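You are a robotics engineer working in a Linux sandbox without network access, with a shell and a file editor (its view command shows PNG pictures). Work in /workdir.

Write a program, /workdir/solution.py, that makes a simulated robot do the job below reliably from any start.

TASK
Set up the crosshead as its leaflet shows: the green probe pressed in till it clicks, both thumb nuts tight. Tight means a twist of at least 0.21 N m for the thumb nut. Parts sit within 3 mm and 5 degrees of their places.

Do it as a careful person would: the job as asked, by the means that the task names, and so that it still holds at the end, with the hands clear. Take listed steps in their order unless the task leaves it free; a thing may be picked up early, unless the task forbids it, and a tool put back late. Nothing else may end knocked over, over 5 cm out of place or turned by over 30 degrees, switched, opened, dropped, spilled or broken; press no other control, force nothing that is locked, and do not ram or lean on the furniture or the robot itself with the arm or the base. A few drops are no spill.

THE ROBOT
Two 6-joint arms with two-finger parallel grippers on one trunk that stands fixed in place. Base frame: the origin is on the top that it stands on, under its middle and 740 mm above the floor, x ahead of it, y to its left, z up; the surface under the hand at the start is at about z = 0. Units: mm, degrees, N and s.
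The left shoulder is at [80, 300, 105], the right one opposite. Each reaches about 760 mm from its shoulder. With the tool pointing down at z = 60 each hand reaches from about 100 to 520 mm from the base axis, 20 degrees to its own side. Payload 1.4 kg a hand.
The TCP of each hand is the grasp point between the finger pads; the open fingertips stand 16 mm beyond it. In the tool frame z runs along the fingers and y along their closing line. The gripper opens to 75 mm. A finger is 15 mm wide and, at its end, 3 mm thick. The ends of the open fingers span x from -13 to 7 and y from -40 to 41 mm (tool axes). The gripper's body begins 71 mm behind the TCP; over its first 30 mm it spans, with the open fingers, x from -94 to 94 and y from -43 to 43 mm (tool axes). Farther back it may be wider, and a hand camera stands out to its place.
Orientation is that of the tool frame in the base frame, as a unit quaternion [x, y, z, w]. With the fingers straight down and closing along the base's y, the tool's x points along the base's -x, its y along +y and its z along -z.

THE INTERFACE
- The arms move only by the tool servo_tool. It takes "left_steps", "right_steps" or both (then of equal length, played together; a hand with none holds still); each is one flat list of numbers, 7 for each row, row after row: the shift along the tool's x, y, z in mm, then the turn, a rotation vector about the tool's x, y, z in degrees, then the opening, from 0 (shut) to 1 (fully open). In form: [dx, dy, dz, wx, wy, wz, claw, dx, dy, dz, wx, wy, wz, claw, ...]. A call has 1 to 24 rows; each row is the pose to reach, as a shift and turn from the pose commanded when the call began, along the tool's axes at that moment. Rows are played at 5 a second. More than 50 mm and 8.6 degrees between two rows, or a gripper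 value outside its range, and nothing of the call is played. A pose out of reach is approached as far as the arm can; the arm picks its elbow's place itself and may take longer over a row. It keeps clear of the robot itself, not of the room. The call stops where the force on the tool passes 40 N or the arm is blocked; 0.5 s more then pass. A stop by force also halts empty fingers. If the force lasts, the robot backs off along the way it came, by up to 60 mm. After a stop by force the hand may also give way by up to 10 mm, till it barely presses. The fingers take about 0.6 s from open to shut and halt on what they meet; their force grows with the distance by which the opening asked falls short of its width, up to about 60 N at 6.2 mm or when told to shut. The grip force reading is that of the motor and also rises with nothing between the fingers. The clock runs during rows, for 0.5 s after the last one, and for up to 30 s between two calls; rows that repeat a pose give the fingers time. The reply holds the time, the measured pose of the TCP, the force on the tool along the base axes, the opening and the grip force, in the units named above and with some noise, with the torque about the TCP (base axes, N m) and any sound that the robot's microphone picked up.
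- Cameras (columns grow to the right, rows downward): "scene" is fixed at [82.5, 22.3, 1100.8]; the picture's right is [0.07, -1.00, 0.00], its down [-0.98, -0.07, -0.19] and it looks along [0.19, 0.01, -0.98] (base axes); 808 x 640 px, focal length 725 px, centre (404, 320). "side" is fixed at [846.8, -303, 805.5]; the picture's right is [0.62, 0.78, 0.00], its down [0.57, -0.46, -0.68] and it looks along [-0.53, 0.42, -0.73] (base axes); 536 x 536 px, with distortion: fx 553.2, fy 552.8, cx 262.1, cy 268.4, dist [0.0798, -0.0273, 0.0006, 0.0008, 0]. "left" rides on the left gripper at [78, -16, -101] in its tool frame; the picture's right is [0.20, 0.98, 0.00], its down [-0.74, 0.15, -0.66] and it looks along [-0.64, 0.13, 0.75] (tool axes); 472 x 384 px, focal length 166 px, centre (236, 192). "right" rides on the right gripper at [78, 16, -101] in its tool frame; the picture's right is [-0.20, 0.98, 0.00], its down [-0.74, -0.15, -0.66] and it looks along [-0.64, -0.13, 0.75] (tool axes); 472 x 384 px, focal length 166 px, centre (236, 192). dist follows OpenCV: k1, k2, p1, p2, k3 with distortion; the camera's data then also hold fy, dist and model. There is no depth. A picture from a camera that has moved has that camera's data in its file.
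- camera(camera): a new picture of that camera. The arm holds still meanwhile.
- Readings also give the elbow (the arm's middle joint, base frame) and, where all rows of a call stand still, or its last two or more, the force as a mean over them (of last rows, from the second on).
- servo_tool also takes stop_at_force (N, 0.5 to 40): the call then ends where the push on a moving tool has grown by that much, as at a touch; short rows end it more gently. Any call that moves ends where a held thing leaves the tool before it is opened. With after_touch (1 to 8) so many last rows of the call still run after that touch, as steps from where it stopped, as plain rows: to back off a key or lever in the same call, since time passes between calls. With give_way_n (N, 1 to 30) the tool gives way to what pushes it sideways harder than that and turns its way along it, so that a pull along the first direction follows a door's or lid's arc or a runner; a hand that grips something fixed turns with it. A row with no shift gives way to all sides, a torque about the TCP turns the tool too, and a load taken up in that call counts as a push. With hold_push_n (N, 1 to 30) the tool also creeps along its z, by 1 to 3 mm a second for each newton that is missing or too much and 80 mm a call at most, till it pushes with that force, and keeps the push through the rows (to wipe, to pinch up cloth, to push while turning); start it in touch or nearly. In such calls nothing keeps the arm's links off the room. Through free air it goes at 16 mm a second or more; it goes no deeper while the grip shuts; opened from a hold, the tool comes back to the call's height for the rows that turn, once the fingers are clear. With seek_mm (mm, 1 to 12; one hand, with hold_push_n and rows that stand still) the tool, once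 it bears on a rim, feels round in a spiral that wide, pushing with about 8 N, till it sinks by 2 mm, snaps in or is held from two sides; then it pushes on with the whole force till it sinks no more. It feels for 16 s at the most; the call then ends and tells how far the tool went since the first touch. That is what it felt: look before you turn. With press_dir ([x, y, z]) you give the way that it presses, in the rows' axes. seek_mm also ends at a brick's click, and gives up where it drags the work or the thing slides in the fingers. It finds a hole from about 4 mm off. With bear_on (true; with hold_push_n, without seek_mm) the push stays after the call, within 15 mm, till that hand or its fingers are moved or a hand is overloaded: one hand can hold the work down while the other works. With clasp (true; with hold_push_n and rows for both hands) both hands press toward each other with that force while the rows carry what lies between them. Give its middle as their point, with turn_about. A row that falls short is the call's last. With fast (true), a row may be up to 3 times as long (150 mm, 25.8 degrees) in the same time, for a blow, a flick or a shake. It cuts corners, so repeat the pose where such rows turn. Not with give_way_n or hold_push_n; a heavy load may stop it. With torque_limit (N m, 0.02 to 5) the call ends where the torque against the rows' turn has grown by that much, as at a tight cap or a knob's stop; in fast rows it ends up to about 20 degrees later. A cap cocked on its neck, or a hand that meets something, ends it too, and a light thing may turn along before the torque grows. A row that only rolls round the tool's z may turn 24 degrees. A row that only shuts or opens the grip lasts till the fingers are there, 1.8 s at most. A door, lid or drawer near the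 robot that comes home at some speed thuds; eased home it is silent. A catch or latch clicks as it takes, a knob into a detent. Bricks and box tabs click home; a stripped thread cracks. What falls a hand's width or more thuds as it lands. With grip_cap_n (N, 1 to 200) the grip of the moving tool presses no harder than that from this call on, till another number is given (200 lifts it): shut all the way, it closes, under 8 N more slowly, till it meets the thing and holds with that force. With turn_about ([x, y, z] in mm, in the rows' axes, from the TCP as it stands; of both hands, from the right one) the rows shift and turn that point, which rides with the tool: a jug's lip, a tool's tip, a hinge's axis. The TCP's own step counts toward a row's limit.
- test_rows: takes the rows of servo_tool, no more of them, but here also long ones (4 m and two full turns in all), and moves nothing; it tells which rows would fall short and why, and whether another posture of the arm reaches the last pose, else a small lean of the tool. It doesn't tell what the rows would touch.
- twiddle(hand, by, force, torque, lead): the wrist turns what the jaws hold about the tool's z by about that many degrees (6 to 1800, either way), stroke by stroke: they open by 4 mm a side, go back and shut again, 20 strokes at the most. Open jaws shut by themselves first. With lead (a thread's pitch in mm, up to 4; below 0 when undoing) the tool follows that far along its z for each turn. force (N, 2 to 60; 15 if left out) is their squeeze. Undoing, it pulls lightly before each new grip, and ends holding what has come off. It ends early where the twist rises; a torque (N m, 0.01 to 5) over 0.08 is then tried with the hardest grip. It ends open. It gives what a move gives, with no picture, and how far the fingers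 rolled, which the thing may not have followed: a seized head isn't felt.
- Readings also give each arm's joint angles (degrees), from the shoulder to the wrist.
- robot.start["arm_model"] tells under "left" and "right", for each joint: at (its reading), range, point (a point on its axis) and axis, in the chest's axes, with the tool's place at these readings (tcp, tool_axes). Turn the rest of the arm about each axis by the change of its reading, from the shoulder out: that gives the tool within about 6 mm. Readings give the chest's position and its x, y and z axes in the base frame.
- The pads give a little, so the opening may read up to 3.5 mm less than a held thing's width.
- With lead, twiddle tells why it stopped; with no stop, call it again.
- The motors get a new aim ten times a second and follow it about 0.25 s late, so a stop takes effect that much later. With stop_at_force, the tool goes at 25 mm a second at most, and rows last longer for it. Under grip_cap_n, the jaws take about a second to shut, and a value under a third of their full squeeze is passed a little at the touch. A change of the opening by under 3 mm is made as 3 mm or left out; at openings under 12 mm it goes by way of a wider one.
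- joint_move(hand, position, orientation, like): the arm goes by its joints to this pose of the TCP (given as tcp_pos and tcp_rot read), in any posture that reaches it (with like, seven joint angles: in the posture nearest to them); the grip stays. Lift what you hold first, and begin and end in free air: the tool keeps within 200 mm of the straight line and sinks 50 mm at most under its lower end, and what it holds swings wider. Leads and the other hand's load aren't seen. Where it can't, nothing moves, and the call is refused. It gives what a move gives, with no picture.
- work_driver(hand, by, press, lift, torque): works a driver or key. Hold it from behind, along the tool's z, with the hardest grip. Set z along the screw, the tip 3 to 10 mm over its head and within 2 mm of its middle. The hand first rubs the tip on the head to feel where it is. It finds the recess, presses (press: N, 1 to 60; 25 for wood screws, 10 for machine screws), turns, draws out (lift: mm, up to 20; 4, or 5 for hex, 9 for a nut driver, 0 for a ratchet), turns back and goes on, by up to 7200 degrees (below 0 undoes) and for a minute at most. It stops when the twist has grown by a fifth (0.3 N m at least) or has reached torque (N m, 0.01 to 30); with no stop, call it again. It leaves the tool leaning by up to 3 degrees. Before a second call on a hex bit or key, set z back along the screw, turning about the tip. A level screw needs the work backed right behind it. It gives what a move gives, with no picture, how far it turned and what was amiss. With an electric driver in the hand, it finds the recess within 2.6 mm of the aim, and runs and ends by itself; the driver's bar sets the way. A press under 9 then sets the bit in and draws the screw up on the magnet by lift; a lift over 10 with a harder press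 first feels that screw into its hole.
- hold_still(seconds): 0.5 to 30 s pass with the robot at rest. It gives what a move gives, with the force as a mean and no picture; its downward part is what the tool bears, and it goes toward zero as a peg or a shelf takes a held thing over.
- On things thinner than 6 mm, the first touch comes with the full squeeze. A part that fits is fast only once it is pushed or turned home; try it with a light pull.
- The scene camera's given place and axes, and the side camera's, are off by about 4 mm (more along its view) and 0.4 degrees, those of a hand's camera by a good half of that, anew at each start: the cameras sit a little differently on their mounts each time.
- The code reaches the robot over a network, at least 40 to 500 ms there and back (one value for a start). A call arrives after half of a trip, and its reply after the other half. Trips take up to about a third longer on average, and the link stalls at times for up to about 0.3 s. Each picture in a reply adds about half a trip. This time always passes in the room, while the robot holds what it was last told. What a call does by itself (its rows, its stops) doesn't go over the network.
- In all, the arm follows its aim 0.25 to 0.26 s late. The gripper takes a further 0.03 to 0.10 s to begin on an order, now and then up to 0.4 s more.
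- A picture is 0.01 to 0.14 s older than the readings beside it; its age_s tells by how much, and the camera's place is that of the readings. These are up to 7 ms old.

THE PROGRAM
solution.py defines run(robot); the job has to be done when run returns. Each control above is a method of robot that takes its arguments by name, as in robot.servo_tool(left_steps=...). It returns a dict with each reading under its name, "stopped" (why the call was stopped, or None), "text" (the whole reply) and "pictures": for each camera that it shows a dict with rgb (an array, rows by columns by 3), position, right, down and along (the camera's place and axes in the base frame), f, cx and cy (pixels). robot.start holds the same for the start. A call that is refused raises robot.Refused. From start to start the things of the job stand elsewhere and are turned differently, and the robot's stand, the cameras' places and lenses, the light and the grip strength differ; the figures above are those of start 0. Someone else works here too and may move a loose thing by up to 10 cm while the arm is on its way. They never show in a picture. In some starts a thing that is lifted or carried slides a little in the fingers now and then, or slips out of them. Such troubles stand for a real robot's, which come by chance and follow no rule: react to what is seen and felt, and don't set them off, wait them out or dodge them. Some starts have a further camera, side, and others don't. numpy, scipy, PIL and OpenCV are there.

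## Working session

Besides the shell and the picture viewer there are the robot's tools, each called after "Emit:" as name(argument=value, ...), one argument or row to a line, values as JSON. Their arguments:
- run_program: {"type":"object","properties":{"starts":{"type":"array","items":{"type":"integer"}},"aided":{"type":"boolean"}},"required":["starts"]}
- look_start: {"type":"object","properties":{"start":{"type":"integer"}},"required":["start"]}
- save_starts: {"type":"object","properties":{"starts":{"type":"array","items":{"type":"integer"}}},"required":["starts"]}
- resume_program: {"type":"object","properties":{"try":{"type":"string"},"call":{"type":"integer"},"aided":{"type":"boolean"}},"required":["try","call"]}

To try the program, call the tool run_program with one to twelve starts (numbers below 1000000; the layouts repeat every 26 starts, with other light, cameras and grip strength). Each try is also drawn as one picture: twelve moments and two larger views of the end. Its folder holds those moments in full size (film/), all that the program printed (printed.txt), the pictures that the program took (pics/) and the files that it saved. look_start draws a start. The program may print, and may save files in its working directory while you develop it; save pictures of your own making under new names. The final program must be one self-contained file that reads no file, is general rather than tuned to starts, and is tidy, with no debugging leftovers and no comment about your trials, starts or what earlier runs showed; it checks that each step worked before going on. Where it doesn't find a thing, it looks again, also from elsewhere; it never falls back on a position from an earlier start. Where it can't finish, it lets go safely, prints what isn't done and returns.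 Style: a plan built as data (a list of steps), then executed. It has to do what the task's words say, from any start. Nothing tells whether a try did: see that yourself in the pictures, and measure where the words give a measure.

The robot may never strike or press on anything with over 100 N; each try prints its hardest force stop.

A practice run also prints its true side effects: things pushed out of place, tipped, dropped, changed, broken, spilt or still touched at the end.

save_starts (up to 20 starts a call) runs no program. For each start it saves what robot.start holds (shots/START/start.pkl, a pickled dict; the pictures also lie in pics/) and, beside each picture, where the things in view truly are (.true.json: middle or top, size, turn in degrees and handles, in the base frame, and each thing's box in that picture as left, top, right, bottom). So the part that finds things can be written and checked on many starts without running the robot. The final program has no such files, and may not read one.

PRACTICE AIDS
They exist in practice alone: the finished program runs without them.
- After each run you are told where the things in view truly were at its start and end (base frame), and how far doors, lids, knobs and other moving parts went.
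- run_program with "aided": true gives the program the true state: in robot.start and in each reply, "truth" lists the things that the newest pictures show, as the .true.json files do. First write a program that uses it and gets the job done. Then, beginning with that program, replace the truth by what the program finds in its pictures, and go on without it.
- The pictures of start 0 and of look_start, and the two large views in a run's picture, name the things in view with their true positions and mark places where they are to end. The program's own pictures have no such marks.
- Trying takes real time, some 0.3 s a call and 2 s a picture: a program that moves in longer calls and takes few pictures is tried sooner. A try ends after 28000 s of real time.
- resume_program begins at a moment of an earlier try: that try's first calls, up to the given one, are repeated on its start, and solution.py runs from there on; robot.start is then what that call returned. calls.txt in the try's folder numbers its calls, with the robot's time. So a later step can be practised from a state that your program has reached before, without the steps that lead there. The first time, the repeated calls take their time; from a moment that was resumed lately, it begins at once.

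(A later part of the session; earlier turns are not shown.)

```bash
cd /workdir && sed -n 1118,1325p solution.py
```

```text
GRIPS = {  # width between the pads; height of the fingertips over the part's foot, from above and from below
    "sleeve": (54, 32, 38), "guider": (30, 12, 19), "ring": (54, 3, 14), "carrier": (54, 8, 20), "die": (32, 10.5, 15),
    "heater": (16, 40, 53), "probe": (14, 35, 43), "plate": (42, 2, 8), "collar": (22, 2, 8), "nut": (30, 5.5, 13)}
OTHER_GRIPS = {"heater": [(0, 0, 6)], "plate": [(x, 0, 0) for x in (-38, -20, 20, 38)]}  # shifts of the fingertips
BANKS = (0, 10, -10, 20, -20)  # tilts of the closing line, for parts that level fingers cannot get at
CRUISE_FLOOR = 70.0
RAKE_LENGTH = 34.0


def grasp(kind, place, tilt, heading):
    """The tool's pose that holds an upright part standing at a place. Leaning fingers reach past its axis."""
    R, t = tool_turn(tilt, heading), np.radians(np.asarray(tilt, float))[..., None]
    past = 6.5 * np.sign(t) * (np.abs(np.cos(t)) - np.cos(2 * t)) * about(2, heading)[..., 0]
    height = np.where(np.cos(t) > 0, GRIPS[kind][1] + 6.5 * np.abs(np.sin(t)), GRIPS[kind][2] - 6.5 * np.abs(np.sin(t)))
    return pose(R, place + past + height * UP - R @ (-1, 0, TIP))


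def at_rest(kind, T):
    """How a part comes to rest once it is let go in a stance."""
    if not lying(T):
        return level(T)
    rest = resting(kind, 180 if upside_down(T) else TUMBLES[kind][0])
    return flat(*carry(T, SHAPES[kind].middle)[:2], bearing(T[:, 2])) @ rest


def grips(things, fine, seating):
    """Poses of the tool in the frame of a part that it holds, and how awkward each is.

    A part that is only to be moved may be held off its middle, and from any side if it lies flat.
    One that is upside down is held so that it can be laid on its side.
    The more the hand leans, the worse its camera sees a thin part meet its hole.
    """
    kind, flat_out = things[0].kind, not seating and any(lying(t.T) for t in things)
    if flat_out and all(upside_down(t.T) for t in things):
        tilts = np.r_[135:156:2.5, -135:-114:2.5]
        return grasp(kind, np.zeros(3), tilts, 0), np.minimum(np.abs(tilts - 148), np.abs(tilts + 124)) / 3
    loose = fine and not (seating and kind == "plate")
    tilts = np.arange(-130, 131, 5.0) if flat_out else np.arange(-45, 68, 2.5) if fine else np.arange(-10, 66, 5.0)
    places = np.array([(0, 0, 0), *(OTHER_GRIPS.get(kind, ()) if loose else ())], float)
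    awkward = np.abs(tilts - 10) / 10 + np.maximum(-10 - tilts, 0) / 6
    awkward += 4 * (tilts > 62) * flat_out
    awkward += np.maximum(tilts - 45, 0) / 1.2 * (seating and kind in ("heater", "probe"))
    awkward = norm(places, axis=1)[:, None] / 6 + np.minimum(awkward, 9 if flat_out else 99)
    return np.concatenate([grasp(kind, place, tilts, 0) for place in places]), awkward.ravel()


def is_round(thing):
    """Whether a thing, as it rests, looks alike from all sides."""
    return not thing.shape.boxes and not on_its_side(thing.T)


def stances(thing, step, banks=(0,)):
    """The part's frame, turned in each way in which the fingers can close on it; a bank tips it as they do."""
    if not is_round(thing):
        return thing.T @ pose(about(2, np.array([0.0, 180.0])))
    R = (thing.T[:3, :3] @ about(2, np.arange(0, 360, step)) @ about(0, np.array(banks, float)[:, None])).reshape(-1, 3, 3)
    waist = (GRIPS[thing.kind][1] + 8) * UP
    return pose(R, carry(thing.T, waist) - R @ waist)


def holding(stance, grip):
    """The tool's pose on a part, with the fingertips kept off the table."""
    T = stance @ grip
    lowest = (T[..., 2, :] @ np.array([(-6, 0, TIP, 1), (6.5, 0, TIP, 1)]).T).min(-1)
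    return pose(p=np.maximum(2 - lowest, 0)[..., None] * UP) @ T


def lift_height(thing):
    """How far the fingers rise from a grasp to stand clear over the part, and the part over its hole."""
    return max(thing.shape.height - GRIPS[thing.kind][1], min(thing.bottom, 36), 0.75 * thing.top * lying(thing.T)) + 14


def rate(arm, poses, opening, rise, things):
    """What it costs to work at tool poses and come to them from above; infinite where it cannot be done.

    Poses like those that went wrong cost more, and on the table they are given up after the second time.
    """
    q = arm.posture(np.array([raised(poses, h) for h in (0, min(12, rise), (12 + rise) / 2, rise)]))
    slack = arm.chain.slack(q).min(0)
    costs, able = np.full(slack.shape, np.inf), slack > 2
    if able.any():
        q = q[:, able]
        spheres = arm.spheres(q, opening)
        gaps, own = clearance(spheres, things), arm.chain.self_gap(q).min(0)
        gaps[0] = np.where(gaps[0] > 0, clearance(spheres[0][:, spheres[0, 0, :, 3] > 11], things), -1)
        cost = 25 / (slack[able] + 1) + np.maximum(11 - gaps.min(0), 0) + np.maximum(25 - own, 0) / 4
        cost += (np.abs(q[0, :, 5]) + np.abs(q[0, :, 4] - 90)) / 90
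        costs[able] = np.where((gaps.min(0) > 0) & (gaps[0] > 3) & (own > -25), cost, np.inf)
    R, places = poses[..., :3, :3], poses[..., :3, 3]
    failures = sum(((R * T[:3, :3]).sum((-1, -2)) > 2.8) & (norm(places - T[:3, 3], axis=-1) < 70) for T in arm.failures)
    return np.where((failures > 1) & (places[..., 2] < 45), np.inf, costs + 6 * failures)


class Site:
    """The ways in which an arm can hold a part in one place: a cost for each grip and each stance."""

    def __init__(self, arm, stands, holds, opening, rise, things):
        self.arm, self.stands, self.tools = arm, stands, holding(stands, holds[:, None])
        self.costs = rate(arm, self.tools, min(opening, OPENING), rise, things)
        self.costs += 30 * np.abs(stands[:, 2, 1])
        self.gaps = arm.chain.self_gap(arm.posture(self.tools))

    def stance(self, grip):
        """The best stance for a grip; None if the robot refuses it, and then it is struck out and its like cost more."""
        best = self.costs[grip].argmin()
        if self.arm.reaches(self.tools[grip, best]):
            return self.stands[best]
        self.costs[grip, best] = np.inf
        if self.gaps[grip, best] < 25:
            self.costs += 4 * (self.gaps < self.gaps[grip, best] + 2)
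        return None


def hooks(R, pull, depth):
    """For turns of the tool: where the shut fingers, so deep behind a part, meet its top edge, and their slope there."""
    z = np.arange(TIP, -45, -1.0)
    back, front, thickness = Jaws.profile(z)
    edges = np.stack([np.c_[x, side * thickness, z] for x in (back, front) for side in (1, -1)], 1).reshape(-1, 3)
    edges, each = edges @ np.swapaxes(R, 1, 2), range(len(R))
    lowest = edges[each, edges[:, :4, 2].argmin(1)]
    points = edges[each, np.where(edges[..., 2] < lowest[:, 2:] + depth, edges @ pull, -np.inf).argmax(1)]
    return np.c_[points[:, :2], lowest[:, 2] + depth], np.degrees(np.arctan2(depth, (points - lowest) @ pull))


def rake_stroke(arm, thing, pull, depth, things):
    """The cost and the tool's poses of a stroke that draws a part along."""
    middle, top = thing.centre, min(thing.top, 14)
    track = middle + np.linspace(0, RAKE_LENGTH, 3)[:, None] * pull
    room = distance(track + 7 * UP, things)
    if room.min() < min(room[0], thing.shape.radius):
        return np.inf, None
    turns = lattice(np.arange(35, 66, 2.5), bearing(middle - arm.chain.base) + np.arange(-40, 41, 5), range(-90, 91, 10))
    R = tool_turn(turns[:, 0], turns[:, 1]) @ about(2, turns[:, 2])
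    points, slope = hooks(R, pull, depth)
    margin = 9 if thing.shape.boxes else 1.5  # a straight edge may run askew under the fingers
    behind = np.nonzero(distance(middle + 7 * UP - np.c_[:80] * pull, [thing]) < margin)[0].max()
    tools = pose(R, (track - behind * pull + top * UP)[:, None] - points)
    able = np.nonzero((slope > 8) & (arm.chain.slack(arm.posture(tools[2])) > 2))[0]
    if not len(able):
        return np.inf, None
    able = able[::len(able) // 700 + 1]
    costs = rate(arm, tools[:, able], 0, 10, things) + np.maximum(35 - slope[able], 0) / 2
    apart = 3 - np.einsum("aij,bij->ab", R[able], R[able])
    before, after = costs[[0, 2], None] + np.where(apart < 0.1, 60 * apart, np.inf)
    totals = before.min(1) + costs[1] + after.min(1)
    best = totals.argmin()
    return totals[best] + 60 / depth, tools[range(3), able[[before[best].argmin(), best, after[best].argmin()]]]


def cruise_postures(arm, ends):
    """Postures high over the table to pass through between two others."""
    found = []
    for q in ends:
        reach = norm((arm.chain.forward(q)[:3, 3] - arm.chain.base)[:2])
        for radius, height in itertools.product((reach, 0.5 * reach + 90, 170), (150, 220, 300)):
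            R = tool_turn(np.array([0, 10, 20, 30, 45, 60]), 0)
            options = arm.chain.backward(pose(R, arm.chain.base * (1, 1, 0) + (radius, 0, height)))
            found += [(q[0], *o[1:5], q[5]) for o in options[arm.chain.slack(options) > 4][:1]]
    return found


def headroom(arm, q, things):
    """The nearest posture straight above another in which the hand has some room all round."""
    above = arm.posture(pose(p=np.arange(10, 71, 10.0)[:, None] * UP) @ arm.forward(q))
    postures = np.vstack([q, above[np.cumprod(arm.chain.slack(above) > 1.5) > 0]])
    return postures[np.minimum(clearance(arm.body(postures), things), 13).argmax()]


def route(arm, goal, things):
    """Postures that lead the arm and what it holds to a goal, clear of the things and no farther out than needed."""
    nodes = np.array([arm.q, headroom(arm, goal, things), *cruise_postures(arm, (arm.q, goal))])
    poses = arm.forward(nodes)
    lengths = np.maximum(np.abs(nodes[:, None] - nodes).max(-1), norm(poses[:, None, :3, 3] - poses[:, :3, 3], axis=-1) / 4)
    at_ends = np.minimum(clearance(arm.body(nodes[:2]), things), arm.chain.self_gap(nodes[:2]))
    farthest = max(norm((poses[:2, :3, 3] - arm.chain.base)[:, :2], axis=1).max() + 30, 360)

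    @functools.lru_cache(maxsize=None)
    def room(i, j, doubt):
        q = np.linspace(nodes[i], nodes[j], int(lengths[i, j] / 2.5) + 2)
        spheres, tool = arm.body(q), arm.forward(q)[:, None, :3, 3]
        away = norm(tool - poses[:2, :3, 3], axis=-1)
        aside = norm((tool - poses[:2, :3, 3])[..., :2], axis=-1).min(1)
        if ((spheres[..., 2] - spheres[..., 3]).min(1) < np.minimum(aside - 10, CRUISE_FLOOR)).any():
            return -1.0
        if norm((tool - arm.chain.base)[..., :2], axis=-1).max() > farthest:
            return -1.0
        gaps = np.minimum(clearance(spheres + (0, 0, 0, doubt), things), arm.chain.self_gap(q))
        return np.where(gaps < (at_ends - doubt - 2 + away / 8).min(1), gaps, 40).min()

    ways = [(0, *via, 1) for count in range(3) for via in itertools.permutations(range(2, len(nodes)), count)]
    ways.sort(key=lambda way: sum(lengths[leg] + 3 for leg in zip(way, way[1:])))
    for doubt, margin in ((arm.doubt, 24), (0, 24), (0, 14), (0, 6)):
        for way in ways:
            if all(room(*leg, doubt) > margin for leg in zip(way, way[1:])):
                return [*nodes[list(way[1:])], goal]
    raise Trouble(f"no clear way for the {arm.side} arm")


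# ---------------------------------------------------------------- seating parts and turning nuts

PECKS = [(0, 0), (0, 0), (1.3, 0), (-1.3, 0), (0, 1.1), (0, -1.1), (2.6, 0), (-2.6, 0), (0, 0),
         (1.3, 1.1), (-1.3, -1.1), (1.3, -1.1), (-1.3, 1.1), (4, 0), (-4, 0)]
CLICKS = {"snap", "click"}
PITCH = 1.25    # of the studs' thread
NUT_GRIP = 7.0  # how much lower than for carrying a nut is gripped for turning
TIGHT = 0.45    # N m, well over the least that is asked, as it is felt through the joints
```

```bash
cd /workdir && sed -n 1497,1700p solution.py
```

```text
class Job:
    """What is known of the table, and the steps that can be done on it."""

    def __init__(self, robot):
        self.robot = robot
        self.arms = []
        self.arms += [Arm(robot, side, self.arms) for side in ("left", "right")]
        self.things = [Thing("post", POST, np.eye(4), True)]
        self.things += [Thing("base", ARM_BASE, flat(*arm.chain.base[:2]), True) for arm in self.arms]
        self.block, self.table, self.first_view = None, None, None
        self.doubts, self.upset = [], set()  # parts that a close look did not find; kinds that may have fallen over
        self.origins, self.seated, self.turned, self.drag = {}, {}, {}, {}

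    def known(self, *kinds):
        return [t for t in self.things if t.kind in kinds]

    def loose(self, kind):
        """The parts of a kind that are left to fit; one that sticks on the block goes before the others."""
        parts = [t for t in self.known(kind) if not t.fixed]
        return [t for t in parts if t.bottom > 30] or [t for t in parts if t.trust > SURE] or parts

    def sure_of(self, kind):
        return any(t.trust > SURE for t in self.loose(kind))

    def others(self, *things):
        return [t for t in self.things if t not in things]

    def solids(self, *things):
        """What may stand between a hand camera and these things."""
        return [(t.shape, t.T) for t in self.known(*SHAPES, "block", "rack") if t not in things]

    def doubted(self, thing):
        """How often a close look has failed to find such a thing in this place."""
        return sum(t.kind == thing.kind and lying(t.T) == lying(thing.T) and norm(t.place - thing.place) < 25
                   for t in self.doubts)

    # ------------------------------------------------------------ keeping the arms out of the way

    def unfold(self):
        """Lifts both hands from where they start, swinging aside first if the leaflet is in the way."""
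        view, maps = self.overview(self.robot.start["pictures"]["scene"])
        leaflets = [Thing("leaflet", LEAFLET, T) for score, T in spot(view, maps, LEAFLET_LOOK, 1) if score > 0.85]
        for arm in self.arms:
            starts = [np.r_[arm.q[0] + swing, arm.q[1:]] for swing in (0, 7, -7)]
            ways = [[q, np.r_[q[0], -20, q[2:]], np.r_[q[0], FOLDED[0][1:]], FOLDED[0]] for q in starts]
            gaps = [clearance(arm.spheres(np.linspace(*way[:2], 20), OPENING), leaflets).min() for way in ways]
            arm.sweep(ways[np.minimum(gaps, 8).argmax()])

    def move(self, arm, goal, opening=None):
        """Brings an arm to a posture. It first rises to where its fingers have room, and only then sets them."""
        things, before = self.others(arm.held), arm.opening
        arm.opening = max(before, opening or 0)
        above = headroom(arm, arm.q, things)
        arm.opening = before
        if norm(above - arm.q) > 0:
            arm.sweep([above])
        arm.opening = min(opening or before, OPENING)
        arm.sweep(route(arm, arm.reachable(goal), things))

    def travel(self, arm, T, opening=None):
        self.move(arm, arm.posture(T), opening)

    def clear_way(self, worker=None, posture=PARKED):
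        """Parks the arms that do not work, the one that reaches out farther first."""
        for arm in sorted(self.arms, key=lambda arm: -norm((arm.pose[:3, 3] - arm.chain.base)[:2]) + arm.pose[2, 3]):
            if arm is not worker and np.abs(arm.q - posture).max() > 4:
                self.move(arm, posture)

    # ------------------------------------------------------------ looking over the table

    def picture(self, camera):
        return self.robot.camera(camera=camera)["pictures"][camera]

    def colours(self, view):
        covered = []
        for arm in self.arms:
            shoulder, elbow, *_ = arm.chain.links(arm.q)
            covered += [*arm.spheres(arm.q, arm.opening), *((*p, 50) for p in np.linspace(shoulder, elbow, 6))]
        return colour_maps(view, covered)

    def overview(self, picture, align=False):
        """The view of a fixed camera and its colour maps; `align` corrects the camera's place by the block."""
        view = View(picture, camera_pose(picture))
        if align:
            T = self.block.T
            fit = search_shape(view, BLOCK, T, np.array([20, 20, 5, 0, 0, 1]), shifts(T, 30, 2), reaches=(4, 3, 2, 1.5))
            view.T = (T @ inverse(fit.T) if fit.agreement > 0.5 else np.eye(4)) @ view.T
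        return view, self.colours(view)

    def overviews(self):
        """Views of the table from the fixed cameras with the arms here and there, and how far each is trusted."""
        for posture in FOLDED:
            self.clear_way(posture=posture)
            view, maps = self.overview(self.picture("scene"))
            if posture is FOLDED[0]:
                self.table, self.first_view = (view, maps["table"].copy()), self.first_view or view
            yield view, maps, 1.0
            if "side" in self.robot.start["pictures"] and self.block and posture is FOLDED[1]:
                yield *self.overview(self.picture("side"), align=True), 0.8

    def close_views(self):
        """Views of the table from the hands' cameras."""
        for arm in self.arms:
            self.clear_way(arm)
            for reach, headings in ((400, range(-80, 81, 32)), (200, range(80, -81, -40))):
                for heading in np.array(headings, float):
                    place = arm.chain.base * (1, 1, 0) + about(2, heading) @ (reach, 0, 160)
                    q = arm.posture(pose(tool_turn(reach / 20, heading), place))
                    if arm.chain.slack(q) < 2 or norm((place - self.block.place)[:2]) > 420:
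                        continue
                    if min(clearance(arm.spheres(q, OPENING), self.things), arm.chain.self_gap(q)) > 25:
                        self.move(arm, q)
                        view = arm.look()
                        yield view, self.colours(view), 0.8

    def find_fixtures(self):
        """Finds the block, the probe's rack and the leaflet."""
        for view, maps, _ in self.overviews():
            for _, T in spot(view, maps, BLOCK_LOOK, 1) if self.block is None else ():
                fits = [fit_shape(view, BLOCK, T @ flat(0, 0, yaw), np.array([5, 5, 0, 0, 0, 4]), reaches=(4, 3, 2, 1.5))
                        for yaw in (0, 90, 180, 270)]
                darkness = [sample(maps["hole"], view.project(carry(f.T, (*PROBE_HOLE, TOP)))[None])[0] for f in fits]
                fit = fits[int(np.argmax([f.agreement + 0.2 * dark for f, dark in zip(fits, darkness)]))]
                if fit.agreement > 0.5:
                    self.block = Thing("block", BLOCK, fit.T, True)
                    self.things.append(self.block)
            for look, shape in ((RACK_LOOK, RACK), (LEAFLET_LOOK, LEAFLET)):
                for score, T in spot(view, maps, look, 1) if not self.known(look.kind) else ():
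                    self.things += [Thing(look.kind, shape, T, True)] * int(score > 0.55)
            if len(self.known("block", "rack", "leaflet")) == 3:
                break
        if self.block is None:
            raise Trouble("the crosshead's block is not in sight")

    def is_new(self, part):
        """Whether the scene camera's picture has changed where a part is."""
        uv = self.first_view.project(carry(part.T, 0.6 * part.shape.hull + 0.4 * part.shape.middle))
        return np.mean(norm(sample(self.table[0].rgb - self.first_view.rgb, uv), axis=1) > 25) > 0.3

    def has_strayed(self, part):
        """Whether a part, the only one of its kind, is away from where the hand first took it."""
        return part.kind not in PART_COUNTS and norm(part.place - self.origins.get(part.kind, part.place)) > 30

    def candidates(self, view, maps, kinds):
        """What may be loose parts in a view."""
        furniture = [t for t in self.things if t.fixed and t.kind != "rack"]
        for thing in furniture:
            blank(view, maps, thing)
        parts = list(spot_parts(view, maps, [look for look in LOOKS if look.kind in kinds], self.solids()))
        looks = [look for look in FALLEN_LOOKS if look.kind in kinds and look.kind in self.upset]
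        fallen = list(spot_parts(view, maps, looks, self.solids()))
        for part in fallen + [part for part in parts if self.has_strayed(part)]:
            part.trust *= 0.9 if self.is_new(part) else 0.4
        return [part for part in parts + fallen if distance(part.place + 5 * UP, furniture) > 0
                and min(norm((part.place - arm.chain.base)[:2]) for arm in self.arms) < 850]

    def gather(self, views, seen, found, kept):
        """Takes in view after view; after each it notes the likeliest parts so far and yields the least trust in them."""
        missing = {kind: PART_COUNTS.get(kind, 1) - sum(t.kind == kind for t in kept) for kind in SHAPES}
        for view, maps, trust in views:
            self.things, chosen = kept, []
            seen.append((view, maps))
            for part in self.candidates(view, maps, [kind for kind in SHAPES if missing[kind]]):
                part.trust = part.trust * trust - 0.42 * self.doubted(part)
                found.append(part)
            for part in sorted(found, key=lambda t: -t.trust):
                wanted = part.trust > 0.25 and sum(t.kind == part.kind for t in chosen) < missing[part.kind]
                if wanted and not any(overlap(t, part) for t in chosen):
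                    chosen += [part] * all(not shows_bare(*other, part, self.solids()) for other in seen)
            self.things = kept + chosen
            yield min([t.trust for t in chosen], default=1) * (len(chosen) == sum(missing.values()))

    def find_parts(self, needed=None):
        """Looks for the loose parts anew, from one place after another while some are missing or doubtful.

        The hands go searching only for the kind that is needed now.
        """
        notes = [], [], [t for t in self.things if t.fixed or t.bottom > 30]
        any(trust > SURE for trust in self.gather(self.overviews(), *notes))
        if needed and not self.sure_of(needed):
            any(self.sure_of(needed) for _ in self.gather(self.close_views(), *notes))
        for part in self.loose(needed) if needed in self.upset and TUMBLES[needed] else ():
            if part.bottom < 15 and (needed in OVERTURNED or lying(part.T) or self.is_new(part)):
                self.examine(part)

    # ------------------------------------------------------------ looking closely

    def locate(self, arm, view, thing, span):
        """Fits a thing's edges to a hand camera's view, searching `span` mm round its known place."""
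        hiders = self.solids(thing, arm.held)
        hiders += [(arm.held.shape, arm.pose @ arm.grip)] if arm.held else []
        step = max(norm(view.T[:3, 3] - carry(thing.T, thing.shape.middle)) / view.focal[0], span / 24)
        yaws = (0,) if span <= 10 or is_round(thing) else range(-12, 13, 4) if lying(thing.T) else (-4, 0, 4)
        if thing is self.block:
            spread, plane = np.array([span] * 3 + [span / 6] * 2 + [4]), view.T
        else:
            spread, plane = np.array([span, span, min(span, 8), 1, 1, 4]), view.T if span < 20 else np.eye(4)
        fit = search_shape(view, thing.shape, thing.T, spread, shifts(thing.T, span, step, yaws, plane), others=hiders,
                           pivot=level(thing.T), reaches=(4, 3, 2, 1.5, 1.5) if span > 30 else (3, 2, 1.5, 1.5))
        return fit

    def viewpoints(self, arm, point, distances):
        """Safe postures from which the hand camera sees a point."""
        R = tool_turn(np.array([5.0, 20, 35, 50])[:, None], np.arange(0, 360, 20.0)).reshape(-1, 1, 3, 3)
```

```bash
cd /workdir && sed -n 1700,2060p solution.py
```

```text
        R = tool_turn(np.array([5.0, 20, 35, 50])[:, None], np.arange(0, 360, 20.0)).reshape(-1, 1, 3, 3)
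        aims = lattice((15, 70), (-35, 35), distances)
        q = arm.posture(pose(R, point - (R @ aims[..., None])[..., 0])).reshape(-1, 6)
        q = q[(arm.chain.slack(q) > 6) & (arm.chain.self_gap(q) > 25)]
        return q[clearance(arm.spheres(q, OPENING) + (0, 0, 0, arm.doubt), self.things) > 32]

    def calibrate(self, side):
        """Learns how an arm truly moves from views of the block."""
        arm, top = next(arm for arm in self.arms if arm.side == side), carry(self.block.T, TOP * UP)
        self.clear_way(arm)
        visited, mounted = [arm.posture(T) for T in arm.failures], False
        for _ in range(9):
            options = self.viewpoints(arm, top, (130, 180))
            if len(options) < 12:
                options = self.viewpoints(arm, top, (130, 180, 230, 280, 330))
            if not len(options) or len(arm.sightings) >= 6:
                break
            apart = norm((options[:, None] - (visited or [np.median(options, 0)])) * (2, 1.5, 1, 1, 1, 0.5), axis=-1).min(1)
            visited.append(options[apart.argmax() if visited else apart.argmin()])
            self.move(arm, visited[-1])
            view = arm.look()
            mounted = mounted or arm.find_mount(view)
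            for span in (15, 40) if arm.sightings else (40, 70, 110):
                fit = self.locate(arm, view, self.block, span)
                if fit.agreement > 0.55:
                    arm.calibrate(view, self.block, fit)
                    break
        if len(arm.sightings) < 3:
            raise Trouble(f"the {side} hand's camera does not find the block")

    def see_block(self, arm, learn=True):
        """A view from the hand, and where the block stands for this arm in this posture."""
        view = arm.look()
        fit = self.locate(arm, view, self.block, 6)
        if fit.agreement > 0.5 and learn:
            arm.calibrate(view, self.block, fit)
            fit = self.locate(arm, view, self.block, 3)
        return view, fit.T if fit.agreement > 0.5 else self.block.T

    def sight(self, arm, thing, landmark, span):
        """Looks at a loose part and notes where it stands; returns whether its place is in view at all."""
        view = arm.look()
        fit = self.locate(arm, view, thing, span)
        if not fit.count:
            return False
        if fit.agreement < 0.6:
            fit = max(fit, self.locate(arm, view, thing, 1.4 * span + 6), key=lambda f: f.agreement)
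        if fit.agreement < (0.44 if on_its_side(thing.T) else 0.52):
            if view.inside(view.project(carry(thing.T, thing.shape.hull))).mean() < 0.7:
                return False
            self.things.remove(thing)
            self.doubts.append(thing)
            raise Trouble(f"the {thing.kind} is not where it was seen")
        seen, agreement = inverse(view.T) @ fit.T, fit.agreement
        arm.calibrate(view, landmark, fit)
        spread = np.array([10, 10, 0.3, 0, 0, 0 if is_round(thing) else 6])
        fit = fit_shape(view, thing.shape, thing.T, spread, level(thing.T), view.T @ seen, self.solids(thing))
        if fit.agreement < 0.45 * agreement:
            arm.sightings.pop()
            raise Trouble(f"the {thing.kind} does not show as it should")
        thing.T, thing.trust = raised(fit.T, thing.place[2] - fit.T[2, 3]), 1.0
        return True

    def examine(self, part):
        """Sees from close by, and from two sides, in which way a part rests that may have fallen over."""
        options = [(arm, self.viewpoints(arm, part.centre, (130, 170))) for arm in self.arms]
        arm, postures = max(options, key=lambda option: len(option[1]))
        postures, seen = postures[np.all(self.in_sight(arm, postures, part), 0)], []
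        for _ in range(2):
            if len(postures):
                q = postures[norm(postures - np.median(postures, 0), axis=1).argmin()]
                postures = postures[norm(postures - q, axis=1) > 50]
                self.clear_way(arm)
                self.move(arm, q, OPENING)
                view = arm.look()
                seen.append([rest_seen(view, part, tilt, self.solids(part)) for tilt in (0, *TUMBLES[part.kind])])
        likeliest = max(zip(*seen), key=lambda rests: sum(t.trust ** 3 for t in rests), default=())
        best = max(likeliest, key=lambda t: t.trust, default=None)
        if best and best.trust > 0.43:
            part.T, part.shape, part.trust = best.T, best.shape, 1.0

    def in_sight(self, arm, q, thing):
        """Whether the hand's camera has a free view of a thing, for many postures."""
        foot = thing.centre + thing.bottom * UP
        cameras, top = arm.forward(q) @ arm.mount, foot + 10 * UP
        x, y, z = (inverse(cameras) @ np.r_[foot, 1]).T[:3]
        rays = top + np.linspace(0.05, 1, 30)[:, None] * (cameras[:, None, :3, 3] - top)
        free = clearance(np.concatenate([rays, 0 * rays[..., :1]], -1), self.known("leaflet", "block", "rack")) > 3
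        return (y > -0.9 * z) & (np.abs(x) < z) & (free | (thing.bottom > 15)), y < -0.25 * z

    def close_in(self, arm, thing, aim, opening, rise):
        """Brings the hand over a part, looking from a little way off and from there; aim() is its pose at the part."""
        self.clear_way(arm)
        landmark, span = Thing(thing.kind, thing.shape, level(thing.T)), 45 if self.doubted(thing) else 26
        offsets = [radius * side + up * UP for up in (95, 75, 55) for radius in (70, 40) for side in spokes(8)]
        postures = arm.posture(pose(p=np.array(offsets)) @ aim())
        postures = postures[(arm.chain.slack(postures) > 3) & (arm.chain.self_gap(postures) > 25)]
        free, off_fingers = self.in_sight(arm, postures, thing)
        sighted = False
        for q in postures[free & off_fingers & (clearance(arm.spheres(postures, OPENING), self.things) > 22)][:3]:
            self.move(arm, q, OPENING)
            if sighted := self.sight(arm, thing, landmark, span):
                break
        self.travel(arm, raised(aim(), rise), opening)
        if sighted and self.in_sight(arm, arm.q[None], thing)[0].all():
            self.sight(arm, thing, landmark, 7)
        elif not sighted and not self.sight(arm, thing, landmark, span):
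            raise Trouble(f"the {thing.kind} is hidden from the hand's camera")

    def check_grip(self, arm, view, floor=None):
        """Sees how the part lies in the fingers; `floor` is the height that its foot rests on, if it does."""
        T, shape, ray = arm.pose @ arm.grip, arm.held.shape, unit(arm.foot - view.T[:3, 3])
        view.hiders, others = [(Jaws(GRIPS[arm.held.kind][0] + 3), arm.pose)], self.solids(arm.held)
        pivot, spread = pose(T[:3, :3], carry(arm.pose, (TIP - 3) * UP)), np.array([2.5, 0.7, 1, 0.5, 0.7, 0.5])
        if floor is not None and ray[2] < -0.3:
            pivot = T = shifted(T, ray * np.clip((floor - arm.foot[2]) / ray[2], -6, 6))
            spread = np.array([3, 0.7, 0.1, 0.5, 1, 0.5])
        fit = search_shape(view, shape, T, spread, shifts(T, 3.2, 0.8), pivot=pivot, others=others)
        if fit.agreement < 0.6 and floor is None:
            slides = np.array([pivot @ twist((x, 0, z, 0, turn, 0)) @ inverse(pivot) @ T
                               for x, z, turn in lattice(range(-8, 9), range(-9, 10), range(-24, 25, 4))])
            slid = search_shape(view, shape, T, np.array([4, 1, 4, 1, 10, 1]), slides, tries=5, pivot=pivot, others=others)
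            fit = slid if slid.agreement > max(fit.agreement + 0.22, 0.65) else fit
        arm.grip = inverse(arm.pose) @ (fit.T if fit.agreement > 0.45 else T)

    def inspect(self, arm, seat, expected):
        """How well the part shows over its seat, and how high."""
        view, block = self.see_block(arm, learn=False)
        shape, frame, hiders = SHAPES[seat.kind], seat.frame(block), self.solids(self.seated[seat])
        fits = [fit_shape(view, shape, raised(frame, height), np.array([0.4, 0.4, 1.5, 0.3, 0.3, 0.5]), others=hiders)
                for height in np.arange(expected % 3, seat.entry + 3, 3.0)]
        heights = np.array([fit.T[2, 3] - frame[2, 3] for fit in fits])
        scores = [fit.agreement for fit in fits] - 0.12 * (np.abs(heights - expected) > 3)
        best = scores.argmax()
        return scores[best] if seat.kind == "collar" else fits[best].agreement, heights[best]

    def confirm(self, arm, seat, expected):
        """How high over its seat the part stands, seen from elsewhere if need be. A part that is gone is loose again."""
        (agreement, height), visited = self.inspect(arm, seat, expected), [arm.q]
        while agreement < 0.5 and len(visited) < 4:
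            options = self.viewpoints(arm, seat.frame(self.block.T)[:3, 3] + 15 * UP, (110, 150))
            options = options[norm(options[:, None] - visited, axis=-1).min(1) > 40]
            if not len(options):
                break
            steepness = -(arm.forward(options) @ arm.mount)[:, 2, 2]
            visited.append(options[np.argmin(norm(options - arm.q, axis=1) - 150 * steepness)])
            self.move(arm, visited[-1], OPENING)
            agreement, height = max((agreement, height), self.inspect(arm, seat, expected))
        if agreement < (0.45 if seat.kind == "collar" else 0.38):
            self.things.remove(self.seated.pop(seat))
            raise Trouble(f"the {seat.kind} is not in its seat")
        return height if agreement >= 0.5 else expected

    # ------------------------------------------------------------ choosing holds

    def best_hold(self, things, seat, fine):
        """The best way to take one of some like parts and, if a seat is given, to bring it there."""
        kind, step, options = things[0].kind, 5.0 if fine else 10.0, []
        width, (holds, awkward) = GRIPS[kind][0], grips(things, fine, bool(seat))
        banks = BANKS if fine and not seat and kind != "probe" else (0,)
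        for arm in self.arms:
            puts = [Site(arm, stances(Thing(kind, SHAPES[kind], raised(seat.frame(self.block.T), seat.rest)), step), holds,
                         width + 8, seat.rise - seat.rest, self.others(*things * (len(things) == 1)))] if seat else []
            for thing in things:
                take = Site(arm, stances(thing, step, banks), holds, width + 16, lift_height(thing), self.others(thing))
                options.append((arm, thing, [take, *puts]))
        for _ in range(60):
            totals = np.array([awkward + sum(site.costs.min(1) for site in sites) for _, _, sites in options])
            best, grip = np.unravel_index(totals.argmin(), totals.shape)
            if np.isinf(totals[best, grip]):
                break
            arm, thing, sites = options[best]
            stands = [site.stance(grip) for site in sites]
            if all(stand is not None for stand in stands):
                return Hold(totals[best, grip], arm, thing, holds[grip], *stands)
        return None

    def choose(self, things, seat=None):
        hold = self.best_hold(things, seat, fine=False)
        return hold if hold and hold.cost < EASY else self.best_hold(things, seat, fine=True)

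    def free_places(self, thing):
        """Bare places on the table; the roomy ones near the block come first."""
        places = lattice(range(130, 560, 30), range(-540, 541, 30), [0])
        view, bare = self.table
        ring = places[:, None] + circles(0, 0, thing.shape.radius, thing.shape.radius + 20)
        places = places[sample(bare, view.project(ring)).min(1) > 0.6]
        room = distance(places + 5 * UP, self.others(thing)) - thing.shape.radius
        order = np.argsort(norm(places - self.block.place, axis=1) - 3 * np.minimum(room, 80))
        return places[order[room[order] > 25]]

    # ------------------------------------------------------------ taking and placing

    def take(self, hold):
        arm, thing = hold.arm, hold.thing
        width, rise = GRIPS[thing.kind][0], lift_height(thing)
        stance = inverse(thing.T) @ hold.take
        self.close_in(arm, thing, lambda: holding(thing.T @ stance, hold.grip), width + 16, rise)
        T = holding(thing.T @ stance, hold.grip)
        arm.settle(raised(T, rise - 6), tolerance=1.5)
        arm.line(raised(T, 4), 6)
        arm.settle(T, tolerance=1)
        arm.set_opening(0, grip_cap_n=200)
        if not width - 4.5 < arm.width < width + 1.5:
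            raise Trouble(f"the fingers missed the {thing.kind}")
        self.origins.setdefault(thing.kind, thing.place)
        grip = inverse(arm.pose) @ thing.T @ stance
        arm.held, arm.grip = thing, shifted(grip, (0, -carry(grip, GRIPS[thing.kind][1] * UP)[1], 0))
        arm.line(raised(arm.pose, rise), 8)
        self.check_grip(arm, arm.look())

    def let_go(self, arm, kind, rise):
        arm.held = None
        arm.set_opening(GRIPS[kind][0] + 8)
        arm.withdraw(rise)

    def set_down(self, arm, seat=None):
        """Stands the held part on a free place, if a seat is given on one from where it goes there with ease."""
        thing, rise = arm.held, lift_height(arm.held)
        seat = seat if seat and seat.kind == thing.kind else None
        places = thing.place[None] if thing.kind == "probe" and not lying(thing.T) else self.free_places(thing)
        places = places[norm(places - arm.chain.base, axis=1) < 690]
        places = places[::len(places) // 60 + 1] if upside_down(thing.T) else places[:60]
        banked = lattice(BANKS[:3], BANKS, [0])
        choices = [([STANDING], 0 * banked[:1]), ([STANDING], banked)]
        if thing.kind == "heater" or lying(thing.T):
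            sides = [resting(thing.kind, TUMBLES[thing.kind][0]) @ flat(0, 0, yaw) for yaw in (0, 180)]
            choices[thing.kind != "probe":] = (sides, 0 * banked[:1]), (sides, banked)
        if upside_down(thing.T):
            choices.append(([resting(thing.kind, 180)], banked))
        for rests, leans in choices:
            rests = (pose(about(2, np.arange(0, 360, 20.0)))[:, None] @ rests).reshape(-1, 1, 4, 4)
            ways = rests @ pose(Rotation.from_rotvec(leans, degrees=True).as_matrix())
            ways[..., 2, 3] = -(ways[..., 2, :3] @ thing.shape.hull.T).min(-1)
            stands = pose(p=places[:, None, None]) @ ways
            costs = rate(arm, stands @ inverse(arm.grip), GRIPS[thing.kind][0] + 8, rise, self.others(thing))
            costs += norm(leans, axis=1) / 2
            if np.isfinite(costs.min()):
                break
        options, rated = stands[costs < costs.min() + 4], []
        for T in (T for T in options[::len(options) // 30 + 1] if arm.reaches(T @ inverse(arm.grip))):
            thing.T = at_rest(thing.kind, T)
            onward = seat and self.best_hold([thing], seat, fine=False)
            rated.append((onward.cost if onward else 99 * bool(seat), len(rated), T))
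            if rated[-1][0] < 9:
                break
        if not rated:
            raise Trouble(f"no place to set the {thing.kind} down")
        T = min(rated)[2]
        self.travel(arm, raised(T, rise) @ inverse(arm.grip))
        self.check_grip(arm, arm.look())
        arm.settle(raised(T, rise - 8) @ inverse(arm.grip), arm.grip[:3, 3])
        arm.line(raised(T, 4) @ inverse(arm.grip), 6)
        arm.line(raised(T, -3) @ inverse(arm.grip), 2, free=False)
        arm.bear(carry(arm.pose, TIP * UP) * (1, 1, 0), 1.5)
        thing.T, thing.shape = at_rest(thing.kind, shifted(T, (arm.foot - T[:3, 3]) * (1, 1, 0))), shape_of(thing.kind, T)
        self.let_go(arm, thing.kind, rise)
        if lying(thing.T):
            self.examine(thing)

    def blocker(self, thing):
        """A hold on the loose neighbour that keeps the hands from a part, if there is one."""
        near = [t for t in self.others(thing) if not t.fixed and t.kind != "probe" and norm(t.place - thing.place) < 130]
        for neighbour in sorted(near, key=lambda t: norm(t.place - thing.place)):
            self.things.remove(neighbour)
            freed = self.choose([thing])
            self.things.append(neighbour)
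            if hold := freed and self.choose([neighbour]):
                return hold
        return None

    def ways_out(self, thing):
        """The directions from a part that no hand can take to places where one could, the nearest first."""
        headings = list(range(0, 360, 30))
        for reach in (25, 50, 80):
            found, T = [], thing.T
            for heading in headings:
                thing.T = shifted(T, reach * about(2, heading)[:, 0])
                hold = distance(thing.place + 7 * UP, self.others(thing)) > 15 and self.best_hold([thing], None, fine=True)
                found += [(hold.cost, heading)] if hold else []
            thing.T = T
            for _, heading in sorted(found):
                headings.remove(heading)
                yield heading
        inward = min((arm.chain.base - thing.place for arm in self.arms), key=norm)
        yield bearing(inward if norm(inward) > 330 else -inward)

    def best_stroke(self, thing):
        """The arm and the tool's poses that draw a part toward a better place."""
        for heading in self.ways_out(thing):
            options = []
            for depth in (5, 2.5, 1):
                for arm, slant in itertools.product(self.arms, (0, 25, -25, 50, -50)):
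                    cost, way = rake_stroke(arm, thing, about(2, heading + slant)[:, 0], depth, self.others(thing))
                    options.append((cost / np.cos(np.radians(slant)) ** 2, arm, way))
                cost, arm, way = min(options, key=lambda o: o[0])
                if cost < 70:
                    break
            if np.isfinite(cost):
                return arm, way
        for arm in self.arms:
            arm.failures.clear()
        self.doubts.append(thing)
        raise Trouble(f"the {thing.kind} is out of reach")

    def rake(self, thing):
        """Draws a part along, with the shut fingertips behind it."""
        arm, way = self.best_stroke(thing)
        way, rise = inverse(thing.T) @ way, max(thing.top, 14)
        self.close_in(arm, thing, lambda: thing.T @ way[0], 20, rise)
        arm.set_opening(0, grip_cap_n=10)
        arm.settle(raised(thing.T @ way[0], rise - 4), tolerance=1)
        for T in thing.T @ way:
            arm.line(raised(T, -6), 2, rest=1, free=False)
        arm.withdraw(rise + 10)
        self.find_parts(thing.kind)

    def reach_for(self, seat):
        """The hold by which a part goes to its seat. A part that has none is first brought to a better place."""
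        for moves in range(9):
            things = self.loose(seat.kind)
            if not things:
                self.doubts = []
                raise Trouble(f"no {seat.kind} is in sight")
            direct = self.choose(things, seat)
            if direct and (direct.cost < 1.5 * EASY or seat.kind == "probe" or moves > 3):
                return direct
            relay = self.choose(things)
            if direct and (not relay or direct.cost < relay.cost + 12):
                return direct
            if relay := relay or self.blocker(things[0]):
                self.take(relay)
                self.set_down(relay.arm, seat)
            else:
                self.rake(things[0])
        raise Trouble(f"no way to bring the {seat.kind} to its seat")

    def stays_behind(self, arm):
        """Draws a part back from its seat; returns whether it has left the fingers there instead."""
        if arm.held:
            with contextlib.suppress(Trouble):
                arm.withdraw(20)
        return not arm.held

    def fit(self, seat):
        """Takes a part, sets it in its seat and sees that it sits there."""
        hold = self.reach_for(seat)
        arm, thing = hold.arm, hold.thing
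        self.take(hold)
        try:
            Insertion(self, seat, hold).run()
        except Trouble:
            if norm(arm.foot - seat.frame(self.block.T)[:3, 3]) > seat.rise + 15 or not self.stays_behind(arm):
                raise
        thing.T, self.seated[seat] = raised(seat.frame(self.block.T), seat.rest), thing
        self.let_go(arm, seat.kind, seat.rise - seat.rest + 5)
        self.check(seat)
        self.turned[seat] = 0

    def check(self, seat):
        """Sees with the nearer hand's camera that a part sits in its seat; one that does not is loose again."""
```

```bash
cd /workdir && sed -n 2060,2245p solution.py; sed -n 225,318p solution.py
```

```text
        """Sees with the nearer hand's camera that a part sits in its seat; one that does not is loose again."""
        thing, frame = self.seated[seat], seat.frame(self.block.T)
        arm = min(self.arms, key=lambda arm: norm((arm.pose - frame)[:3, 3]))
        height = self.confirm(arm, seat, seat.rest)
        thing.fixed = height < seat.rest + 3.5
        if not thing.fixed:
            self.seated.pop(seat).T = raised(frame, height)
            raise Trouble(f"the {seat.kind} stands too high")

    def pushing(self, seat):
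        """The arm, and its tool's pose in the seat's frame, that push a part's top straight down with shut fingertips."""
        frame, options = seat.frame(self.block.T), []
        top = carry(frame, SHAPES[seat.kind].height * UP)
        for arm in self.arms:
            R = tool_turn(np.arange(-5, 36, 5.0)[:, None], bearing(top - arm.chain.base))
            R = (R @ about(2, np.arange(-115, 116, 5.0))).reshape(-1, 3, 3)
            lowest_point = TIP * UP - (5, 2.5, 0) * np.tanh(R[:, 2] / 0.2)
            tools = pose(R, top - np.einsum("nij,nj->ni", R, lowest_point))
            costs = rate(arm, tools, 0, 30, self.others(self.seated[seat])) + 12 * norm(R[:, :2, 2], axis=1)
            costs += np.maximum(12 - arm.chain.slack(arm.posture(tools)), 0)
            costs += np.nan_to_num(np.maximum(10 - arm.chain.self_gap(arm.posture(raised(tools, -60))), 0) / 2, nan=20)
            options.append((costs.min(), arm, inverse(frame) @ tools[costs.argmin()]))
        cost, arm, tool = min(options, key=lambda o: o[0])
        if np.isinf(cost):
            raise Trouble(f"no hand gets at the {seat.kind}'s top")
        return arm, tool

    def press(self, seat):
        """Presses a part home, harder and harder till it clicks."""
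        if not any(arm.sounds & CLICKS for arm in self.arms):
            arm, tool = self.pushing(seat)
            self.clear_way(arm)
            self.travel(arm, raised(seat.frame(self.block.T) @ tool, seat.rest + 20), 30)
            frame = raised(seat.frame(self.see_block(arm)[1]), seat.rest)
            arm.set_opening(0, grip_cap_n=30)
            arm.settle(raised(frame @ tool, 4))
            arm.line(raised(frame @ tool, -3), 2, free=False)
            top = carry(frame, SHAPES[seat.kind].height * UP)
            for force in (*range(6, 32, 4), *range(33, 52, 3)):
                if arm.sounds & CLICKS or arm.bear(top, force):
                    break
            if not arm.guessing:
                arm.bear(top, 1)
            arm.withdraw(35)
            arm.set_opening(30)
            if not arm.sounds & CLICKS and self.confirm(arm, seat, 0) > 2:
                raise Trouble(f"the {seat.kind} does not click")
        self.seated[seat].T = seat.frame(self.block.T)

    # ------------------------------------------------------------ turning the nuts

    def strokes(self, seat):
        """The arm, the tilt and the headings, clockwise, of the longest stroke that turns a nut."""
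        place, tilts, found = seat.frame(self.block.T)[:3, 3] - NUT_GRIP * UP, np.arange(-10, 46, 5.0), []
        for arm in self.arms:
            headings = bearing(place - arm.chain.base) + np.arange(110, -111, -5.0)
            costs = rate(arm, grasp("nut", place, tilts[:, None], headings), 46, 4, self.others(self.seated[seat]))
            for tilt, row in zip(tilts, costs):
                for able, run in itertools.groupby(zip(row < 12, headings), key=lambda pair: pair[0]):
                    run = [heading for _, heading in run]
                    found += [(min(5 * len(run), 165) - 2 * abs(tilt), arm, tilt, run)] * int(able and len(run) > 6)
        if not found:
            raise Trouble("no way to turn the nut")
        _, arm, tilt, run = max(found, key=lambda f: f[0])
        spare = max(len(run) - 33, 0) // 2
        return arm, tilt, run[spare], run[-1 - spare]

    def straddle(self, seat):
        """Sets open fingers round a nut."""
        arm, tilt, first, last = self.strokes(seat)
        self.clear_way(arm)
        middle = (first + last) / 2
        above = raised(grasp("nut", seat.frame(self.block.T)[:3, 3], tilt + np.arange(0, 25, 5.0), middle), 23)
        self.travel(arm, above[np.argmax(arm.chain.slack(arm.posture(above)) > 3)], 46)
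        place = seat.frame(self.see_block(arm)[1])[:3, 3] - NUT_GRIP * UP
        arm.line(grasp("nut", place, tilt, middle), 6)
        return Wrench(arm, place, tilt, first, last)

    def run_down(self, seat):
        """Screws a nut down till it almost touches, so that the plate stays level."""
        wrench, needed = self.straddle(seat), (seat.rest - 0.5) / PITCH * 360
        while (left := needed - self.turned[seat]) > 10 and wrench.regrip(20):
            self.turned[seat] += max(wrench.turn(left, 14), 10)
            self.drag.setdefault(seat, []).append(wrench.twist)
        self.seated[seat].T = seat.frame(self.block.T)
        wrench.leave()
        if (height := self.confirm(wrench.arm, seat, 0)) > 4:
            self.turned[seat] = (seat.rest - height) / PITCH * 360
            raise Trouble("the nut has not run down")

    def tighten(self, seat):
        """Turns a nut on till it holds the full twist without giving way."""
        wrench, drag = self.straddle(seat), np.clip(np.median(self.drag.get(seat, [0.1])), 0.05, 0.2)
        while self.turned[seat] < 2.5 * seat.rest / PITCH * 360:
            if wrench.tighten(drag):
                return wrench.leave()
            self.turned[seat] += wrench.first - wrench.last
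        raise Trouble("the nut does not come tight")

    # ------------------------------------------------------------ running the plan

    def free_hands(self, seat=None):
        """Sets down what a hand still holds, and draws the open hands up from the work."""
        for arm in self.arms:
            if arm.pose[2, 3] > 270 and not arm.held:
                continue
            arm.failures.append(arm.pose)
            if arm.held and arm.width > GRIPS[arm.held.kind][0] - 6:
                arm.withdraw(45)
                self.set_down(arm, seat)
            else:
                arm.held = None
                arm.set_opening(arm.width + 14)
                arm.withdraw(40)

    def perform(self, step):
        """Does a step; after trouble it frees the hands, looks again and tries anew. Returns what stood in the way."""
        seat, trouble = next((a for a in step.arguments if isinstance(a, Seat)), None), None
        for _ in range(10):
            try:
                if trouble and self.block:
                    self.free_hands(seat)
                    if seat and seat not in self.seated:
                        self.upset.add(seat.kind)
                        self.find_parts(seat.kind)
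                if seat and seat not in self.seated and step.action is not Job.fit:
                    self.fit(seat)
                step.action(self, *step.arguments)
                return None
            except (Trouble, self.robot.Refused, ValueError) as error:
                trouble = str(error)
        return trouble

    def withdraw(self):
        """Leaves the table with empty hands, as far as that can be done safely."""
        for action in (self.free_hands, self.clear_way):
            with contextlib.suppress(Trouble, self.robot.Refused, ValueError):
                action()


# ---------------------------------------------------------------- the plan


@dataclass(frozen=True)
class Step:
    title: str
    action: object
    arguments: tuple = ()


def fitting(*seats):
    return [Step(f"fit the {seat.kind}", Job.fit, (seat,)) for seat in seats]


PROBE = Seat("probe", (*PROBE_HOLE, 46), 24, 35, 15)
COLLARS = [Seat("collar", (x, y, 131), 19, 30, drop=4) for x, y in STUDS]
NUTS = [Seat("nut", (x, y, 140), 10, 22, 7) for x, y in STUDS]
PLAN = [
    Step("lift the hands", Job.unfold),
    Step("find the crosshead", Job.find_fixtures),
    Step("find the parts", Job.find_parts),
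    *(Step(f"calibrate the {side} arm", Job.calibrate, (side,)) for side in ("right", "left")),
    *fitting(Seat("sleeve", (0, 0, 40), 30, 42),
             Seat("guider", (0, 0, 68.5), 11.5, 24),
             Seat("ring", (0, 0, 80), 8.5, 40),
             Seat("carrier", (0, 0, 90), 6, 32),
             Seat("die", (0, 0, 104), 8, 20),
             *(Seat("heater", (x, y, 32.5), 37.5, 49) for x, y in HEATER_HOLES),
             PROBE),
    Step("press the probe in", Job.press, (PROBE,)),
    *fitting(Seat("plate", (0, 0, 121), 29, 40), *COLLARS),
    *(step for collar, nut in zip(COLLARS, NUTS) for step in (
        Step("check the collar", Job.check, (collar,)), *fitting(nut), Step("run the nut down", Job.run_down, (nut,)))),
    *(Step("tighten the nut", Job.tighten, (nut,)) for nut in (NUTS[1], NUTS[0], NUTS[1])),
    Step("clear the hands", Job.clear_way),
]


def run(robot):
    job = Job(robot)
    for done, step in enumerate(PLAN):
        if trouble := job.perform(step):
            job.withdraw()
            print(f"Stopped: {trouble}. Not done: {', '.join(left.title for left in PLAN[done:])}.")
            return
    print("The crosshead is set up.")
    rims=[(0, 0, TOP, 21.7, 1), (*PROBE_HOLE, TOP, 2.56, 1)]
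    + [(x, y, TOP, 4.92, 1) for x, y in HEATER_HOLES],
    outlines=[(TOP, 58, 58, -1), (10, 73, 85.3, 0)])

SHAPES = {
    "sleeve": turned_shape([(0, 30, 21, 21), (30, 40, 27, 27)], [(29, 41, 12.5)], [(39.3, 27), (40, 13.1)],
                           under=[(0.4, 20.8), (30.4, 26.8)]),
    "guider": turned_shape([(0, 10, 12, 12), (10, 20, 15, 15), (20, 43, 11.1, 2.9)], [],
                           [(0.6, 11.6), (10.8, 14.4), (20.2, 14.8), (20.8, 10.9), (43, 3.1)],
                           [(0, 10, 12, 12), (10, 20, 14.7, 14.7), (20, 43, 11.1, 3)]),
    "ring": turned_shape([(0, 16, 27, 27)], [(-1, 17, 15.6)], [(0.4, 26.8), (0.2, 15.7), (15.5, 26.9), (16, 15.9)],
                         [(0, 16, 26.7, 26.7)]),
    "carrier": turned_shape([(0, 5, 15, 15), (5, 22, 27, 27)], [(-1, 23, 11.5), (12, 23, 16.5)],
                            [(5.7, 26.3), (21.7, 26.7), (21.7, 16.3)], [(5, 22, 26.6, 26.6)], [(0.2, 14.8)]),
    "die": turned_shape([(0, 17, 16, 16), (17, 26, 9, 9)], [], [(17, 16), (26, 8.6), (26, 2.3)], under=[(0.4, 15.8)]),
    "heater": turned_shape([(0, 37, 4.8, 4.8), (37, 58, 8, 8)], [], [(0.8, 4.7), (37.9, 8), (57.4, 8.1), (58.4, 4.5)],
                           [(1, 37, 4.85, 4.85), (38, 57, 8, 8)], spacing=1.5),
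    "probe": turned_shape([(0, 2, 1.1, 2.3), (2, 24, 2.3, 2.3), (24, 46, 6.8, 6.8)], [],
                          [(0, 1.1), (24.1, 6.8), (46, 6.8)], [(2, 24, 2.25, 2.25), (24, 46, 6.9, 6.9)], spacing=1.5),
    "plate": Shape(boxes=[(0, 0, 0, 10, 58, 21)], bores=[(0, 0, -1, 11, 10.5), (42, 0, -1, 11, 4.6), (-42, 0, -1, 11, 4.6)],
                   rims=[(0, 0, 10, 10.5, 0), (42, 0, 10, 4.6, 0), (-42, 0, 10, 4.6, 0)],
                   outlines=[(10, 58, 21, 0), (0, 58, 21, 0)]),
    "collar": turned_shape([(0, 9, 11, 11)], [(-1, 10, 4.4)], [(8.8, 11), (9, 4.4)],
                           under=[(0.2, 11), (0, 4.4)], spacing=1.5),
    "nut": turned_shape([(0, 4, 8, 8), (4, 14, 15, 15)], [(-1, 15, 4)], [(5.5, 14), (13.7, 14.5), (14.5, 3.9)],
                        [(4, 13, 14.5, 14.5)], [(0.2, 8), (0, 3.9)]),
}

TUMBLES = {  # the tilts at which a part may come to rest when it falls over
    "sleeve": (79, 180), "guider": (90, 118), "ring": (90,), "carrier": (90, 180), "die": (90, 180),
    "heater": (84.5,), "probe": (90,), "plate": (), "collar": (90,), "nut": (90, 180)}
OVERTURNED = {  # the edges by which parts are known when they stand upside down
    "sleeve": replace(SHAPES["sleeve"], under=[(0.3, 20), (30.4, 26.8), (1, 3.5)]),
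    "carrier": replace(SHAPES["carrier"], rims=[(0, 0, 5.5, 26.5, 0)], flanks=(), under=[(2, 14.3), (0.2, 11.1)]),
    "die": replace(SHAPES["die"], bores=[(0, 0, -1, 8, 8)], rims=(), under=[(0.6, 15.9), (0, 7.9)]),
    "nut": turned_shape([(0, 4, 8, 8), (4, 5.6, 8, 14.9), (5.6, 14, 15, 15)], [(-1, 15, 4)], [(5.6, 14.9)],
                        under=[(0, 3.7)], spacing=3)}

RACK = Shape(boxes=[(0, 0, 0, 46, 20, 108)])
POST = turned_shape([(0, 45, 50, 50), (45, 1000, 30, 30)])
ARM_BASE = turned_shape([(0, 135, 45, 45)])
LEAFLET = Shape(boxes=[(2, 0, 0, 328, 2, 210), (70, 0, 0, 220, 70, 200)])


@dataclass(eq=False)
class Thing:
    kind: str
    shape: Shape
    T: np.ndarray
    fixed: bool = False
    trust: float = 1.0  # how sure it is that the thing is there

    @property
    def place(self):
        return self.T[:3, 3]

    @property
    def bottom(self):
        return carry(self.T, self.shape.hull)[:, 2].min()

    @property
    def top(self):
        return carry(self.T, self.shape.hull)[:, 2].max()

    @property
    def centre(self):
        """The point of the table under its middle."""
        return carry(self.T, self.shape.middle) * (1, 1, 0)


def shape_of(kind, T):
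    return (OVERTURNED if upside_down(T) else SHAPES)[kind]


def resting(kind, tilt):
    """A part's pose on the table, tipped about the y axis, with its middle over the origin."""
    R, shape = about(1, tilt), SHAPES[kind]
    return pose(R, (-(R @ shape.middle)[0], 0, -(shape.hull @ R[2]).min()))


def distance(points, things):
    return np.min([thing.shape.distance(carry(inverse(thing.T), points)) for thing in things], 0)


def clearance(spheres, things):
    """For each set of spheres (x, y, z, r) the least gap to the table and the things, 40 at most."""
    centres, radii = spheres[..., :3].reshape(-1, 3), spheres[..., 3].ravel()
    gap = np.minimum(centres[:, 2] - radii, 40)
    for thing in things:
        near = norm(centres - carry(thing.T, thing.shape.middle), axis=1) < thing.shape.reach + radii + 40
        gap[near] = np.minimum(gap[near], thing.shape.distance(carry(inverse(thing.T), centres[near])) - radii[near])
    return gap.reshape(spheres.shape[:-1]).min(-1)
```

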